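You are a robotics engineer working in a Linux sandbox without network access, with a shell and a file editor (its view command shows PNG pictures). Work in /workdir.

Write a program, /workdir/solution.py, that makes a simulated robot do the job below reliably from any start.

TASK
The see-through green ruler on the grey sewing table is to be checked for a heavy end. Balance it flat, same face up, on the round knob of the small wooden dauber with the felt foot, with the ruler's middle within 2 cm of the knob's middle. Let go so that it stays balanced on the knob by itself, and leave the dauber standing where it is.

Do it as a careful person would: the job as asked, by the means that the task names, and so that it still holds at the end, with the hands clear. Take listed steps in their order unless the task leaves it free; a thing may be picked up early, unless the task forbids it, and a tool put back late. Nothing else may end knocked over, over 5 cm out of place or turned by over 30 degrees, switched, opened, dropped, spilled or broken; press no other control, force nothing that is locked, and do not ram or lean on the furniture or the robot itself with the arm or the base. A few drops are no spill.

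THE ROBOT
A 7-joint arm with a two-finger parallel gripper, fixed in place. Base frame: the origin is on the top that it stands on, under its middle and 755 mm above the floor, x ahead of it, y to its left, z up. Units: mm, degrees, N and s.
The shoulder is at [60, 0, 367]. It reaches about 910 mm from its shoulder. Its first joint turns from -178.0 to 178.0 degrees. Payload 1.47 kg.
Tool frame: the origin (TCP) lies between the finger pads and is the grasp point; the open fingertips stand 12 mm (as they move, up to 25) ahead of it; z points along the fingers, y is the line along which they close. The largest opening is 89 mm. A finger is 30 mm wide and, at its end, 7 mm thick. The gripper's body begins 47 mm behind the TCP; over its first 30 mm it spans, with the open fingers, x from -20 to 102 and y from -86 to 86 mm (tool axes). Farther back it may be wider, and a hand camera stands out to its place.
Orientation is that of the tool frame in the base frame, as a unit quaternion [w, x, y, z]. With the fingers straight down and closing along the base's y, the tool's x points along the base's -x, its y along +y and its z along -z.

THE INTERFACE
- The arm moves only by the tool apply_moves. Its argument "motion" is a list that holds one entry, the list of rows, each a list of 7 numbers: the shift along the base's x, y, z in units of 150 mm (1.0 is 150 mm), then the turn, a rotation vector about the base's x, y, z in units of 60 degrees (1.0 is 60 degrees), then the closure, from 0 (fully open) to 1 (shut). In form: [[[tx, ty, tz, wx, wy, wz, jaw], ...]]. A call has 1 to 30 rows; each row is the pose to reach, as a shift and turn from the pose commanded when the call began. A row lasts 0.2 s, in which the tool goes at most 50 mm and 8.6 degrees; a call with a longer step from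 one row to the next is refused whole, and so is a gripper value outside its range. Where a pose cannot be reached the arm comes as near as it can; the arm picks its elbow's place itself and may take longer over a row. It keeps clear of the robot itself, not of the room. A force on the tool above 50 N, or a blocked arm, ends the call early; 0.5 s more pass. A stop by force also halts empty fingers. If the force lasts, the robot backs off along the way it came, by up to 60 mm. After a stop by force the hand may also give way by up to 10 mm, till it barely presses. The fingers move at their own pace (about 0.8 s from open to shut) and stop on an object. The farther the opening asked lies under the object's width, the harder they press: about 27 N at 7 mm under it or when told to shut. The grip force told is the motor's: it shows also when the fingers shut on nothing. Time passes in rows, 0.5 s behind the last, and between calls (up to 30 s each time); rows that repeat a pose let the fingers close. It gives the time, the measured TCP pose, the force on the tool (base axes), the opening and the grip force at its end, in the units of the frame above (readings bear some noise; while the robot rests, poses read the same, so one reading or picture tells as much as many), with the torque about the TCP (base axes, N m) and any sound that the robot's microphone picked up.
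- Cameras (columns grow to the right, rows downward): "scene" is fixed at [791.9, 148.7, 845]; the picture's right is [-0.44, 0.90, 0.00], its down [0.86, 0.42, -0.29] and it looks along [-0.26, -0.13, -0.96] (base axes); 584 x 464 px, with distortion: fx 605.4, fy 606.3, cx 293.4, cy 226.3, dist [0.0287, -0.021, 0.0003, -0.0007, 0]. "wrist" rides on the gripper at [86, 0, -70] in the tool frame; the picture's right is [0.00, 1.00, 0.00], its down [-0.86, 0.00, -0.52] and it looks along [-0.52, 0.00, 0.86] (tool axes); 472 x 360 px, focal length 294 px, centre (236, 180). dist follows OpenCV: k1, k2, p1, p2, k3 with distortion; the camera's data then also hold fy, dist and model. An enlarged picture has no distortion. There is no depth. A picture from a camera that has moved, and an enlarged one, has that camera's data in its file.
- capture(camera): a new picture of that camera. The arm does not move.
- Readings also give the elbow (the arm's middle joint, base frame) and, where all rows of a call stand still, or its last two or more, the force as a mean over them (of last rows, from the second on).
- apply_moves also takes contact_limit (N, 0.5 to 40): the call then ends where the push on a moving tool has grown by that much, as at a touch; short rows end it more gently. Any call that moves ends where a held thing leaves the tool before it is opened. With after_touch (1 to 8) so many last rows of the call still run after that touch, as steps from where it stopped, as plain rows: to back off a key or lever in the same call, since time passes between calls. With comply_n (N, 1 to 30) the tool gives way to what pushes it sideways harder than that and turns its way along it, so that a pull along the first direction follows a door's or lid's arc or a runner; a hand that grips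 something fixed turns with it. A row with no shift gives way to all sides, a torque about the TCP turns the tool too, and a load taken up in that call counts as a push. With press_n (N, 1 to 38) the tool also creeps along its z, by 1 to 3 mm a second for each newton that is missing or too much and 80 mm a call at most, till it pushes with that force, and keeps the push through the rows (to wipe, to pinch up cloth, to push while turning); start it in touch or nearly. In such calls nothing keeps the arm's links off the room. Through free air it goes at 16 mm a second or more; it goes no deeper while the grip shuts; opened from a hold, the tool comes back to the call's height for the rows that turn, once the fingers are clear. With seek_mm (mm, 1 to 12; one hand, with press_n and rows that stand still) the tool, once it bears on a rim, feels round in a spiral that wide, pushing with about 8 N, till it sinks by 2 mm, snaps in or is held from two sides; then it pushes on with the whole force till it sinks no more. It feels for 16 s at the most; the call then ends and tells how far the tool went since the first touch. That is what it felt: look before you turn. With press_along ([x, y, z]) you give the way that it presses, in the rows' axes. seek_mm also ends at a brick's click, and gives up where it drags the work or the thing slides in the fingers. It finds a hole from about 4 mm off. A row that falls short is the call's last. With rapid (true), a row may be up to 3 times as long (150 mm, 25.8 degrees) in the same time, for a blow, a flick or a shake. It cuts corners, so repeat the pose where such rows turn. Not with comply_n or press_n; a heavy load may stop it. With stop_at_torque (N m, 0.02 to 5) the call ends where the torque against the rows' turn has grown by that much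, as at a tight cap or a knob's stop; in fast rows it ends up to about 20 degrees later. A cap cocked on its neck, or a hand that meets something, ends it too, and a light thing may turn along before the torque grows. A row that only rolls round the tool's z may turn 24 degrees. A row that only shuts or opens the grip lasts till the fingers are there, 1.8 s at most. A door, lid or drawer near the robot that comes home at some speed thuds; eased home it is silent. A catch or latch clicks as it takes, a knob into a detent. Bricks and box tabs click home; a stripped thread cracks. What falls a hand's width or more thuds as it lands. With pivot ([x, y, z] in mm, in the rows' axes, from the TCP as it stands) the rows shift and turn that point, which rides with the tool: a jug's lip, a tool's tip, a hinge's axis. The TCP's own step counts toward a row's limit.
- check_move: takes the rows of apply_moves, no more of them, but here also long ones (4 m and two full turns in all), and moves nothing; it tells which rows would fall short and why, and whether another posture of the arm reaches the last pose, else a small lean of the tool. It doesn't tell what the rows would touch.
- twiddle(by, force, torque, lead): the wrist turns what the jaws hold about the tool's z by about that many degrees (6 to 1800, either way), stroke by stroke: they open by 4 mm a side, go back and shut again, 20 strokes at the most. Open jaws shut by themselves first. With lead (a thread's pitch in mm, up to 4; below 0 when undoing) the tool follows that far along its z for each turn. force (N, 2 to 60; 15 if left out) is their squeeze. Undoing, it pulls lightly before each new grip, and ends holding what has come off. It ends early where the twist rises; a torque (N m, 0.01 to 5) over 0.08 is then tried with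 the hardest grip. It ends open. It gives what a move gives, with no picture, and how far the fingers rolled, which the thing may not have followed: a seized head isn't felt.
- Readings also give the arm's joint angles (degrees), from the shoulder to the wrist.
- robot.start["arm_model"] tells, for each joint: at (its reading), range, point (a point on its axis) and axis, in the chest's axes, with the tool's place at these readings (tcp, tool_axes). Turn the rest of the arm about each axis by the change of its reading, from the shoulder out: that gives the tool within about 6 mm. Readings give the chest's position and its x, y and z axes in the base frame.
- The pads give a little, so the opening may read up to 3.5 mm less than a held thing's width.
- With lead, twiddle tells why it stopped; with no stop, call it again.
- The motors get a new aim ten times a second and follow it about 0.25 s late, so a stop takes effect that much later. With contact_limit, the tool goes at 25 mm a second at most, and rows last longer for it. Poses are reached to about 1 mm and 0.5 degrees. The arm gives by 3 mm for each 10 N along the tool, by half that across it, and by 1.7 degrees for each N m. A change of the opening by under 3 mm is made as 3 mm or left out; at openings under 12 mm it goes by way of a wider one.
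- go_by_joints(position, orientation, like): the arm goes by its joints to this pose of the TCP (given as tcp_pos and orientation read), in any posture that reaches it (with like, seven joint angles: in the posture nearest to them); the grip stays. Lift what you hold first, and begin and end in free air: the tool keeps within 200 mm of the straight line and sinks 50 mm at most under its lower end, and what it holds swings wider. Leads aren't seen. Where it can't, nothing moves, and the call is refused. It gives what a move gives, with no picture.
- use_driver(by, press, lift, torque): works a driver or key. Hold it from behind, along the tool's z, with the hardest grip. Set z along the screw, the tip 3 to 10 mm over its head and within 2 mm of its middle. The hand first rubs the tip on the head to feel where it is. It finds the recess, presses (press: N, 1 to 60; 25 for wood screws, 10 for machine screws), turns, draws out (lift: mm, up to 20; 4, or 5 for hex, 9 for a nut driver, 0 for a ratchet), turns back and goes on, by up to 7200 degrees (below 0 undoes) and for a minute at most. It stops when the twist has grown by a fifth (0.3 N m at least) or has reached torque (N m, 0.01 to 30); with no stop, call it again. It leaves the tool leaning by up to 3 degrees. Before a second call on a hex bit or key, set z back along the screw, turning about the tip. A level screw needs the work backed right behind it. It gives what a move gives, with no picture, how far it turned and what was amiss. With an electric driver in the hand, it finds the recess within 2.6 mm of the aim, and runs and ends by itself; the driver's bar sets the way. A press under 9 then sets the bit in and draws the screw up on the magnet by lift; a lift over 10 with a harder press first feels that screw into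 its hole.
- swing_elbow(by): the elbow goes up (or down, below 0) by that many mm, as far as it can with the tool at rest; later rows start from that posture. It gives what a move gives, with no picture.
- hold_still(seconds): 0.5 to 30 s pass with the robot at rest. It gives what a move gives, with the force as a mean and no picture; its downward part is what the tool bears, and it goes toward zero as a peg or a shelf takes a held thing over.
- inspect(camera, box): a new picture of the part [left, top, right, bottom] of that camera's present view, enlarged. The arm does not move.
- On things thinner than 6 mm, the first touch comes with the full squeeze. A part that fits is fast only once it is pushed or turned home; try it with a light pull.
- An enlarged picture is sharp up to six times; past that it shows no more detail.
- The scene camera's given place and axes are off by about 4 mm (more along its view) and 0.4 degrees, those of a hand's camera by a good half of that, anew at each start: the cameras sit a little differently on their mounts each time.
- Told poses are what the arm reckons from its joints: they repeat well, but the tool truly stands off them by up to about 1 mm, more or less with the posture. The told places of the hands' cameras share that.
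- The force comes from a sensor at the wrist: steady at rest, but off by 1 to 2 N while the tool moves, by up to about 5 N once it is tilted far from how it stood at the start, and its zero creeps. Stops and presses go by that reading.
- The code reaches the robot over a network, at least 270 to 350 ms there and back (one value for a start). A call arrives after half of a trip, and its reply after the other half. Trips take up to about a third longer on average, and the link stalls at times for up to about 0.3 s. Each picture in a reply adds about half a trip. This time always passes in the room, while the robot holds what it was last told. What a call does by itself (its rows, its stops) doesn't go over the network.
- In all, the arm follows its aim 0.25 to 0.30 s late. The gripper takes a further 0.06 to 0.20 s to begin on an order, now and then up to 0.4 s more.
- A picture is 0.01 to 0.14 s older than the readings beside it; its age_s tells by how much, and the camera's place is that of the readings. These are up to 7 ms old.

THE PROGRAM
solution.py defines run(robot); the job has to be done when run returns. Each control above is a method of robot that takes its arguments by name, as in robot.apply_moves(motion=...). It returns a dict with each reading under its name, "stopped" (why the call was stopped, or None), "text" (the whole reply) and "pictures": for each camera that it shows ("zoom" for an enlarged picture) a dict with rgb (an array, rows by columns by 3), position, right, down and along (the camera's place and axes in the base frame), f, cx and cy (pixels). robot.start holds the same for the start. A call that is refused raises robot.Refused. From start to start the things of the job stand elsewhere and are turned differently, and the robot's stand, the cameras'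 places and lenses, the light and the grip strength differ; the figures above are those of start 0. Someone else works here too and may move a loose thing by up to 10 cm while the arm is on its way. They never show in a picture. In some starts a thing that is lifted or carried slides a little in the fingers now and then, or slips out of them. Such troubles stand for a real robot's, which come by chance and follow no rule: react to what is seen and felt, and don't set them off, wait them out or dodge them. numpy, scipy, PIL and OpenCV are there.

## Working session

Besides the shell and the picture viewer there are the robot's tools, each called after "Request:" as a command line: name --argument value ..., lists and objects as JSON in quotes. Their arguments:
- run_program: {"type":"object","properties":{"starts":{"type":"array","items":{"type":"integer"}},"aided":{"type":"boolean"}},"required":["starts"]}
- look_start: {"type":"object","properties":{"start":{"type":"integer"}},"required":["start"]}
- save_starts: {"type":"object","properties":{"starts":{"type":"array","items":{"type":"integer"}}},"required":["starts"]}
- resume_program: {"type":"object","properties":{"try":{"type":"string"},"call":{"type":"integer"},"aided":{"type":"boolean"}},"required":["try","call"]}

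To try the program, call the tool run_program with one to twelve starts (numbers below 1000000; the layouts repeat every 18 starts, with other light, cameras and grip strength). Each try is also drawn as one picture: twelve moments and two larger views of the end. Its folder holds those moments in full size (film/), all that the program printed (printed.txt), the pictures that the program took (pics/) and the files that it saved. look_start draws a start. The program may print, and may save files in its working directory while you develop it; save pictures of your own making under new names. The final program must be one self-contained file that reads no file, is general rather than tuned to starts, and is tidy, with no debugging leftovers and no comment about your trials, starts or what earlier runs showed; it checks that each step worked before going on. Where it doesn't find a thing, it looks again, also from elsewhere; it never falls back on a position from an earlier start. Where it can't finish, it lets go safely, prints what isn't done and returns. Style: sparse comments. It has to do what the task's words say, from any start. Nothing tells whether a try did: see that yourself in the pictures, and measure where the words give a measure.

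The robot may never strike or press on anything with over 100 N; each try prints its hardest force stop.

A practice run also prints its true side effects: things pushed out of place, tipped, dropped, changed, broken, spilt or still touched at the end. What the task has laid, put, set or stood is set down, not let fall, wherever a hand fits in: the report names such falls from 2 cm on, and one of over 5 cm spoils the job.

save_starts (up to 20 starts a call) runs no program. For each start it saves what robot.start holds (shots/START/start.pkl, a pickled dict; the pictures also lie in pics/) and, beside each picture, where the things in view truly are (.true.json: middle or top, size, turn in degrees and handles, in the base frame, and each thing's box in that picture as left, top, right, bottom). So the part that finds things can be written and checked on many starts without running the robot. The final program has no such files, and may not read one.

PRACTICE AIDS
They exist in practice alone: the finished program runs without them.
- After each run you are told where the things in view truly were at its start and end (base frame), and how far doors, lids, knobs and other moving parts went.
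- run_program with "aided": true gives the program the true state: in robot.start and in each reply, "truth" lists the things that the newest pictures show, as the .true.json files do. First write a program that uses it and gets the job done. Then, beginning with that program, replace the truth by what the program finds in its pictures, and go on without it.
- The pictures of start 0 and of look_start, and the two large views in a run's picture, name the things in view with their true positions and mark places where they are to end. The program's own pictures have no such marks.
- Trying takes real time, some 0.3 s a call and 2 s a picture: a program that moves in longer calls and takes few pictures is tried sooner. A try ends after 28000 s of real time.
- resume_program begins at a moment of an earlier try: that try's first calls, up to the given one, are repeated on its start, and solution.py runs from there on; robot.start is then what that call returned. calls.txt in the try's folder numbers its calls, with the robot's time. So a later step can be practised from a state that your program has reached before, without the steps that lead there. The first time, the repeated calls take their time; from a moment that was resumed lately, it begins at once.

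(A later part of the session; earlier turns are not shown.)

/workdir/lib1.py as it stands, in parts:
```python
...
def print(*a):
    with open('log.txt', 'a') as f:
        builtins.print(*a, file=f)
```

View /workdir/v.png

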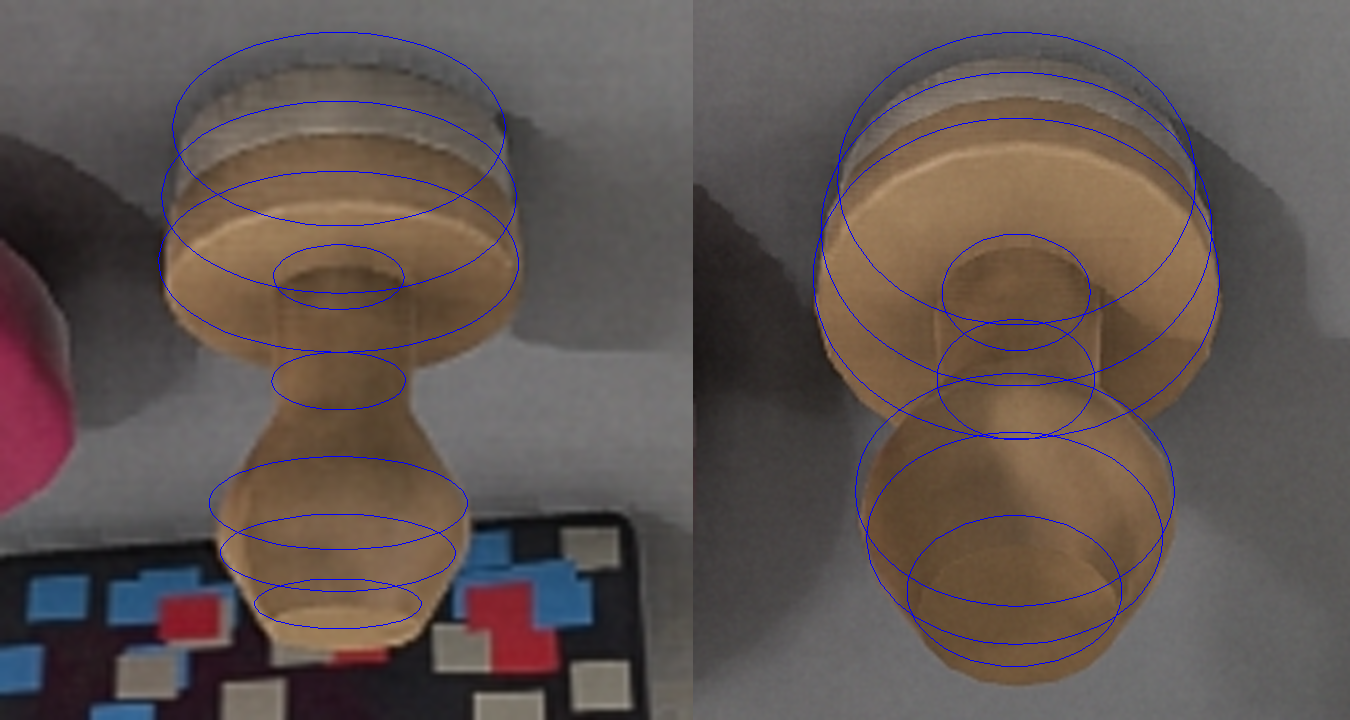

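```bash
cd /workdir && ls && cat lib1.py && cat common.py && cat solution.py | tail -80
```

```text
body2.py
body3.py
common.py
crop.png
exp_aided1.py
k2.py
kin.py
lib0.py
lib1.py
logs.sh
m_scene0.png
m_scene1.png
m_scene2.png
m_wrist0.png
m_wrist1.png
m_wrist2.png
mont.py
pics
prof.py
rect.py
runs
shots
show.py
show2.py
solution.py
start0
tri.py
v.png
import numpy as np, cv2, pickle
from scipy.spatial.transform import Rotation as Rot
from scipy.optimize import least_squares

def unit(deg):
    return np.array([np.cos(np.radians(deg)), np.sin(np.radians(deg)), 0.0])

def tool(heading, lean=0.0):
    return (Rot.from_euler('z', heading + 180, degrees=True) * Rot.from_euler('y', 180 + lean, degrees=True)).as_matrix()

def rot_of(q):
    return Rot.from_quat([q[1], q[2], q[3], q[0]]).as_matrix()

class Arm:
    def __init__(s, robot):
        s.r = robot; s.last = robot.start; s.jaw = 0.0
        s.M = robot.start['arm_model']; s.chest = np.array(robot.start['chest position']); s.CA = np.array(robot.start['chest axes']).T
        s.sync()
    def sync(s):
        s.p = np.array(s.last['tcp_pos'], float); s.R = rot_of(s.last['orientation'])
    def fk(s, q):
        M = s.M; R = np.eye(3); t = np.zeros(3); pts = []
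        for i in range(7):
            p = np.array(M['point'][i]); a = np.array(M['axis'][i])
            pts.append(R @ p + t + s.chest)
            Ri = cv2.Rodrigues(a / np.linalg.norm(a) * np.radians(q[i] - M['at'][i]))[0]
            t = t + R @ (p - Ri @ p); R = R @ Ri
        return R @ np.array(M['tcp']) + t + s.chest, R @ np.array(M['tool_axes']).T, pts
    def ik(s, p, R, elbow=(300, 200, 500), q0=(25, 75, -55, 70, 50, 55, 60)):
        lo, hi = np.array(s.M['range']).T
        def res(q):
            P, RR, pts = s.fk(q)
            return np.r_[P - p, Rot.from_matrix(RR @ R.T).as_rotvec() * 300, 0.02 * (pts[3] - elbow)]
        f = least_squares(res, np.array(q0, float), bounds=(lo + 2, hi - 2))
        return f.x, np.linalg.norm(f.fun[:6])
    def log(s, tag):
        L = s.last
        print(tag, np.round(s.p, 1), round(s.jaw, 2), 't', L['t'], L['tcp_pos'], L['wrist_force'], L.get('mean force'), 'w', L['gripper_width'], L['finger_force'], 'el', np.round(L['elbow']), np.round(L['joint angles']), str(L['stopped'])[:60] if L['stopped'] else '', L.get('sound', ''))
    def joints(s, p, R):
        q, e = s.ik(p, R)
        x, y, z, w = Rot.from_matrix(R).as_quat()
        s.last = s.r.go_by_joints(position=[float(v) for v in p], orientation=[w, x, y, z], like=[float(v) for v in q])
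        s.p, s.R = np.array(p, float), R
        s.log('J>')
    def go(s, p=None, R=None, jaw=None, step=35, turn=7, hold=0, **kw):
        p = s.p if p is None else np.array(p, float); R = s.R if R is None else R
        jaw = s.jaw if jaw is None else jaw
        d = p - s.p; w = Rot.from_matrix(R @ s.R.T).as_rotvec(degrees=True)
        n = int(max(1, np.ceil(np.linalg.norm(d) / step), np.ceil(np.linalg.norm(w) / turn)))
        n = min(n, 30 - hold)
        rows = [[*(d * k / n / 150), *(w * k / n / 60), jaw] for k in range(1, n + 1)]
        rows += [rows[-1]] * hold
        s.last = s.r.apply_moves(motion=[[[float(x) for x in r] for r in rows]], **kw)
        s.p, s.R, s.jaw = p, R, jaw
        if s.last['stopped']:
            s.p = np.array(s.last['tcp_pos'])
        s.log('>>')
        return s.last

TR = {}
def see(robot, cam):
    r = robot.capture(camera=cam)
    out = []
    for t in r['truth']:
        TR[t['name']] = t
        if t['name'] in ('quilting ruler', 'felt dauber'):
            out.append((t['centre'], t['yaw'], t['tilt'], t['foot_top_z']) if 'ruler' in t['name'] else t['centre'][:2])
    print('   SEE', cam, out)
    return r
import builtins
def print(*a):
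    with open('log.txt', 'a') as f:
        builtins.print(*a, file=f)
def thing(a, n):
    for t in a.last['truth']: TR[t['name']] = t
    return TR[n]
def ruler(a): return thing(a, 'quilting ruler')
def dauber(a): return thing(a, 'felt dauber')
C = np.array([-15, 0, 23.])
def at(a, p, h, **kw):
    R = tool(h, 22)
    return a.go(np.array(p, float) - R @ C, R, **kw)
def leave(robot):
    for t in robot.start['truth']: TR[t['name']] = t
    a = Arm(robot)
    a.log = lambda tag: None
    a.go([a.p[0] + 15, a.p[1], 380])
    a.go([max(a.p[0], 560), a.p[1], 380])
    a.go([560, 100, 380])
    a.joints([640, 0, 150], tool(80, 22))
    return a
def pick(a):
    for j in range(3):
        t = ruler(a); rc = np.array(t['centre']); h = (t['yaw'] + 30) % 180 - 30
        g = rc.copy(); g[2] = -35
        at(a, g + [0, 0, 70], h, jaw=0.25); at(a, g + [0, 0, 3], h, hold=1)
        if np.linalg.norm(ruler(a)['centre'] - rc) < 3: break
        a.go(a.p + [0, 0, 30])
    a.go(a.p - [0, 0, 12], step=1.5, contact_limit=2)
    a.go(a.p + [0, 0, 2.5], hold=1)
    a.go(jaw=0.56, hold=3)
    return g, h
def held(a): return a.last['gripper_width'] > 45 and not a.last['stopped']
def stage(a, H=60):
    for k in range(6):
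        g, h = pick(a)
        d = np.array(dauber(a)['centre']); d[2] = -35; lane = d[0] - 78
        way = [(g + [0, 0, 15], h)]
        if g[1] < 30: way += [([lane, 30, -20], 90)]
        if g[1] < 220: way += [([lane, 240, -20], 90)]
        s = d - 45 * unit(H) + 64 * unit(H + 90)
        way += [(s + [0, 0, 15], H), (s + [0, 0, 68], H)]
        for p, hh in way:
            at(a, p, hh, step=20, turn=5)
            if not held(a): break
        else: return d
        print('slip', ruler(a)['centre'], ruler(a)['yaw'], dauber(a)['centre'])
        a.go(a.p + [0, 0, 30], jaw=0.25)
        builtins.print(*a, file=f)
def thing(a, n):
    for t in a.last['truth']: TR[t['name']] = t
    return TR[n]
def ruler(a): return thing(a, 'quilting ruler')
def dauber(a): return thing(a, 'felt dauber')
C = np.array([-15, 0, 23.])
def at(a, p, h, **kw):
    R = tool(h, 22)
    return a.go(np.array(p, float) - R @ C, R, **kw)
def leave(robot):
    for t in robot.start['truth']: TR[t['name']] = t
    a = Arm(robot)
    a.log = lambda tag: None
    a.go([a.p[0] + 15, a.p[1], 380])
    a.go([max(a.p[0], 560), a.p[1], 380])
    a.go([560, 100, 380])
    a.joints([640, 0, 150], tool(80, 22))
    return a
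def pick(a):
    for j in range(3):
        t = ruler(a); rc = np.array(t['centre']); h = (t['yaw'] + 30) % 180 - 30
        g = rc.copy(); g[2] = -35
        at(a, g + [0, 0, 70], h, jaw=0.25); at(a, g + [0, 0, 3], h, hold=1)
        if np.linalg.norm(ruler(a)['centre'] - rc) < 3: break
        a.go(a.p + [0, 0, 30])
    a.go(a.p - [0, 0, 12], step=1.5, contact_limit=2)
    a.go(a.p + [0, 0, 2.5], hold=1)
    a.go(jaw=0.56, hold=3)
    return g, h
def held(a): return a.last['gripper_width'] > 45 and not a.last['stopped']
def stage(a, H=60):
    for k in range(6):
        g, h = pick(a)
        d = np.array(dauber(a)['centre']); d[2] = -35; lane = d[0] - 78
        way = [(g + [0, 0, 15], h)]
        if g[1] < 30: way += [([lane, 30, -20], 90)]
        if g[1] < 220: way += [([lane, 240, -20], 90)]
        s = d - 45 * unit(H) + 64 * unit(H + 90)
        way += [(s + [0, 0, 15], H), (s + [0, 0, 68], H)]
        for p, hh in way:
            at(a, p, hh, step=20, turn=5)
            if not held(a): break
        else: return d
        print('slip', ruler(a)['centre'], ruler(a)['yaw'], dauber(a)['centre'])
        a.go(a.p + [0, 0, 30], jaw=0.25)
def drag(a, to, h2=None):
    for j in range(3):
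        t = ruler(a); rc = np.array(t['centre']); h = (t['yaw'] + 180) % 180 - 90
        R = tool(h, 25); c = R @ [-15, 0, 21]
        g = rc.copy(); g[2] = -31
        if j == 0: a.joints(g - c + [0, 0, 100], R)
        a.go(g - c + [0, 0, 4], R, jaw=0.3, hold=1)
        if np.linalg.norm(ruler(a)['centre'] - rc) < 3: break
        a.go(a.p + [0, 0, 30])
    a.go(a.p - [0, 0, 12], step=1.5, contact_limit=2)
    print('touch', a.last['tcp_pos'], a.last['elbow'], rc, t['yaw'])
    R2 = tool(0 if h2 is None else h2, 25)
    p = np.array([*to, 0]) - R2 @ [-15, 0, 21]; p[2] = a.p[2]
    a.go(p, R2, step=10, turn=3, hold=1, press_n=4, press_along=[0, 0, -1])
    print(a.last['text'].replace('\n', ' | '))
    a.sync()
    a.go(a.p + [0, 0, 40])
    print('dragged to', to, ruler(a))
def run(robot):
    a = leave(robot)
    x = TR['felt dauber']['centre'][0]
    if x > 750:
        drag(a, (x - 65, -40))
        drag(a, (x - 70, -20), 20)
        drag(a, (x - 65, -40))
        a.joints([640, 0, 150], tool(80, 22))
    offs = {680: [(0, 28), (0, 18), (0, 35)], 716: [(-15, 22), (-25, 32), (-10, 15)], 652: [(-30, 0), (-60, 0), (-90, 0)], 763: [(-20, 27), (-12, 16), (0, 22)], 692: [(-75, 0), (-45, 0), (-20, 0)]}[int([t for t in robot.start['truth'] if 'ruler' in t['name']][0]['centre'][0])]
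    for al, ac in offs:
        d = stage(a)
        at(a, d + al * unit(60) + ac * unit(150) + [0, 0, 66], 60, step=20, hold=1)
        a.go(jaw=0.3, hold=3); a.last = robot.hold_still(seconds=2)
        a.go(a.p + [0, 0, 60]); a.last = see(robot, 'wrist')
        t = ruler(a); print('DROP at', al, ac, '->', t['centre'], t['yaw'], t['tilt'], 'dauber', dauber(a)['centre'], dauber(a)['tilt'], dauber(a)['yaw'])
        if t['tilt'] > 3 or dauber(a)['tilt'] > 3 or np.linalg.norm(np.array(t['centre'][:2]) - dauber(a)['centre'][:2]) < 58: break
```

```bash
cd /workdir && cat kin.py rect.py mont.py logs.sh prof.py; ls runs; cat shots/0/pics/*scene.true.json | head -c 5000
```

```text
import pickle,numpy as np
from scipy.spatial.transform import Rotation as Rot
from scipy.optimize import least_squares
d=pickle.load(open('shots/0/start.pkl','rb')); M=d['arm_model']; CH=np.array([0,0,367.])
def fk(q):
    R=np.eye(3);t=np.zeros(3);pts=[];axes=[]
    for i in range(7):
        p=np.array(M['point'][i]);a=np.array(M['axis'][i]);a=a/np.linalg.norm(a)
        pts.append(R@p+t+CH);axes.append(R@a)
        Ri=Rot.from_rotvec(a*np.radians(q[i]-M['at'][i])).as_matrix()
        t=t+R@(p-Ri@p);R=R@Ri
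    return R@np.array(M['tcp'])+t+CH, R@np.array(M['tool_axes']).T, np.array(pts),np.array(axes)
lo,hi=np.array(M['range']).T
def ik(p,R,elbow,q0=(25,75,-55,70,70,65,0)):
    def res(q):
        P,RR,pts,_=fk(q)
        return np.r_[P-p,Rot.from_matrix(RR@R.T).as_rotvec()*300,0.02*(pts[3]-elbow)]
    s=least_squares(res,np.array(q0,float),bounds=(lo+2,hi-2))
    return s.x,np.linalg.norm(s.fun[:6])
def seg(a,b,n=12): return np.linspace(a,b,n)
def tube(dx=0,dy=0):
    P=np.array([(390,-177,125),(388,-176,215),(263,-175,455),(160,-175,520),(0,-180,520)],float)+[dx,dy,0]
    return np.vstack([seg(P[i],P[i+1],25) for i in range(4)])
def clearance(q,T):
    P,R,pts,ax=fk(q)
    D=lambda S: np.linalg.norm(S[:,None]-T[None],axis=2).min()
    return round(D(seg(pts[1],pts[3]))),round(D(seg(pts[3],pts[4]))),round(min(D(seg(pts[4],pts[6])),D(seg(pts[6],P))))
def tool(heading,lean):
    return (Rot.from_euler('z',heading+180,degrees=True)*Rot.from_euler('y',180+lean,degrees=True)).as_matrix()
if __name__=='__main__':
    print(tool(0,25).round(2))
    q,e=ik(np.array([680,-95,-12.]),tool(-98,0),np.array([333,-66,466]),(-10,70,0,60,0,60,90)); print('run 003',q.round(),e,clearance(q,tube()))
    for (x,y,dx) in [(680,-95,0),(727,-194,0),(763,-178,50),(713,-227,0),(685,-247,0),(733,-36,50),(643,-22,0),(700,-340,0),(770,-290,0),(830,-250,50)]:
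        for lean,off in [(0,0),(0,70),(15,30),(25,0),(25,20)]:
            p=np.array([x,y,-10.])+off*np.array([np.cos(np.radians(82)),np.sin(np.radians(82)),0])
            q,e=ik(p,tool(-98,lean),np.array([300,200,500]),(25,75,-55,70,70,65,60))
            print((x,y),lean,off,q.round(),round(e,1),fk(q)[2][3].round(),clearance(q,tube(dx)))
import pickle,numpy as np,cv2,json,sys
def project(c,P):
    d=P-np.array(c['position']); z=d@np.array(c['along']); x=d@np.array(c['right'])/z; y=d@np.array(c['down'])/z
    k=c.get('dist')
    if k is not None:
        r2=x*x+y*y; g=1+k[0]*r2+k[1]*r2**2+k[4]*r2**3
        x,y=x*g+2*k[2]*x*y+k[3]*(r2+2*x*x), y*g+k[2]*(r2+2*y*y)+2*k[3]*x*y
    return np.stack([c['cx']+c['f']*x,c['cy']+c.get('fy',c['f'])*y],-1)
def top(c,z=-35,x0=560,x1=1050,y0=-450,y1=550):
    X,Y=np.mgrid[x0:x1,y0:y1]
    uv=project(c,np.stack([X,Y,0*X+z],-1).astype(float)).astype(np.float32)
    return cv2.remap(c['rgb'],uv[...,0]-.5,uv[...,1]-.5,cv2.INTER_LINEAR)
if __name__=='__main__':
    ims=[]
    for s in (14,27):
        im=top(pickle.load(open(f'shots/{s}/start.pkl','rb'))['pictures']['scene'])[...,::-1].copy()
        for x in range(600,1050,50): cv2.line(im,(0,x-560),(15,x-560),(0,255,255),1); cv2.putText(im,str(x),(18,x-556),0,0.4,(0,255,255))
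        for y in range(-400,550,100): cv2.line(im,(y+450,0),(y+450,15),(0,255,255),1); cv2.putText(im,str(y),(y+440,28),0,0.4,(0,255,255))
        cv2.circle(im,(450,60-560),711,(255,255,0),1)
        ims.append(im)
    cv2.imwrite('v.png',np.vstack(ims))
import sys,cv2,numpy as np
cols=int(sys.argv[1]); h=int(sys.argv[2]); fs=sys.argv[3:]
ims=[]
for f in fs:
    i=cv2.imread(f); i=cv2.resize(i,(int(i.shape[1]*h/i.shape[0]),h),interpolation=cv2.INTER_CUBIC if h>i.shape[0] else cv2.INTER_AREA)
    cv2.putText(i,'/'.join(f.split('/')[-3:]).replace('/pics',''),(4,14),0,0.45,(0,255,255),1); ims.append(i)
w=max(i.shape[1] for i in ims)
ims=[np.pad(i,((0,0),(0,w-i.shape[1]),(0,0))) for i in ims]
while len(ims)%cols: ims.append(np.zeros_like(ims[0]))
cv2.imwrite('/workdir/v.png',np.vstack([np.hstack(ims[k:k+cols]) for k in range(0,len(ims),cols)]))
#!/bin/bash
for d in $(ls -d runs/*/ | tail -$1); do echo "== $d"; cut -c1-${2:-200} $d/log.txt; done
import json,cv2,numpy as np
from rect import project
ims=[]
P=[(10,22),(19,22),(20,8),(34,8),(50,15),(56,13.5),(62,9.5)]
for f,box in (('runs/002_start0/pics/007_wrist',(170,75,300,210)),('runs/002_start0/pics/005_zoom',(130,105,340,335))):
    c=json.load(open(f+'.json')); im=cv2.imread(f+'.png'); S=720/(box[3]-box[1])
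    im=cv2.resize(im[box[1]:box[3],box[0]:box[2]],None,fx=S,fy=S,interpolation=cv2.INTER_CUBIC)
    a=np.linspace(0,2*np.pi,60)
    for z,r in [(0,21)]+P:
        uv=project(c,np.c_[730+r*np.cos(a),250+r*np.sin(a),0*a-35+z])
        cv2.polylines(im,[((uv-box[:2])*S).astype(np.int32)],True,(255,0,0),1)
    ims.append(im[:720])
cv2.imwrite('v.png',np.hstack(ims))
002_start0
003_start0
004_start0
005_start0
007_start4
008_start1
008_start2
008_start20
008_start4
008_start6
008_start9
009_start20
009_start4
009_start6
009_start9
010_start20
010_start4
010_start6
010_start9
011_start0
011_start1
011_start2
011_start5
012_start0
012_start1
012_start2
012_start5
012_start7
{"time_s": 0.0, "things": [{"name": "quilting ruler", "centre": [680.0, -95.0, -33.0], "size": [200.0, 50.0, 4.0], "yaw": -98.0, "tilt": 0, "foot_top_z": [-35.0, -31.0], "box": [117, 215, 245, 315]}, {"name": "felt dauber", "centre": [730.0, 250.0, -4.0], "size": [44.0, 44.0, 62.0], "yaw": -90.0, "tilt": 0, "foot_top_z": [-35.0, 27.0], "box": [365, 385, 397, 418]}, {"name": "power adapter", "centre": [820.0, -90.0, -20.0], "size": [52.0, 30.0, 22.0], "yaw": -80.0, "tilt": 0, "foot_top_z": [-31.0, -9.0], "box": [111, 335, 155, 366]}]}
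```

View /workdir/start0/pics/000_scene.png

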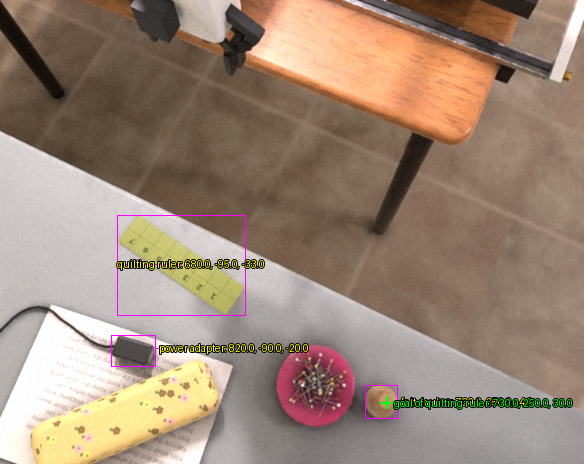

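```bash
cd /workdir && python3 mont.py 4 360 $(for s in 1 2 3 4 5 6 7 8 9 10 11 13; do ls shots/$s/pics/*scene.png; done) && cp v.png v1.png; python3 mont.py 4 330 $(ls runs/008_start4/pics/*wrist.png runs/008_start1/pics/*wrist.png runs/009_start6/pics/*wrist.png | head -16); python3 - <<'E'
import json,glob
for s in range(18):
    t=json.load(open(glob.glob(f'shots/{s}/pics/*scene.true.json')[0]))['things']
    print(s,[(x['name'][:8],x['centre'][:2],x['yaw']) for x in t])
E
```

```text
0 [('quilting', [680.0, -95.0], -98.0), ('felt dau', [730.0, 250.0], -90.0), ('power ad', [820.0, -90.0], -80.0)]
1 [('quilting', [716.0, -84.0], -98.0), ('felt dau', [730.0, 250.0], -90.0)]
2 [('quilting', [652.0, -31.0], -98.0), ('felt dau', [730.0, 250.0], -90.0), ('magnetic', [750.0, 160.0], -90.0)]
3 [('quilting', [643.0, -22.0], -98.0), ('felt dau', [730.0, 250.0], -90.0), ('power ad', [820.0, -90.0], -80.0)]
4 [('quilting', [733.0, -36.0], -98.0), ('felt dau', [780.0, 250.0], -90.0), ('magnetic', [800.0, 160.0], -90.0)]
5 [('quilting', [692.0, -90.0], -98.0), ('felt dau', [780.0, 250.0], -90.0)]Traceback (most recent call last):
  File "<stdin>", line 4, in <module>
KeyError: 'yaw'
```

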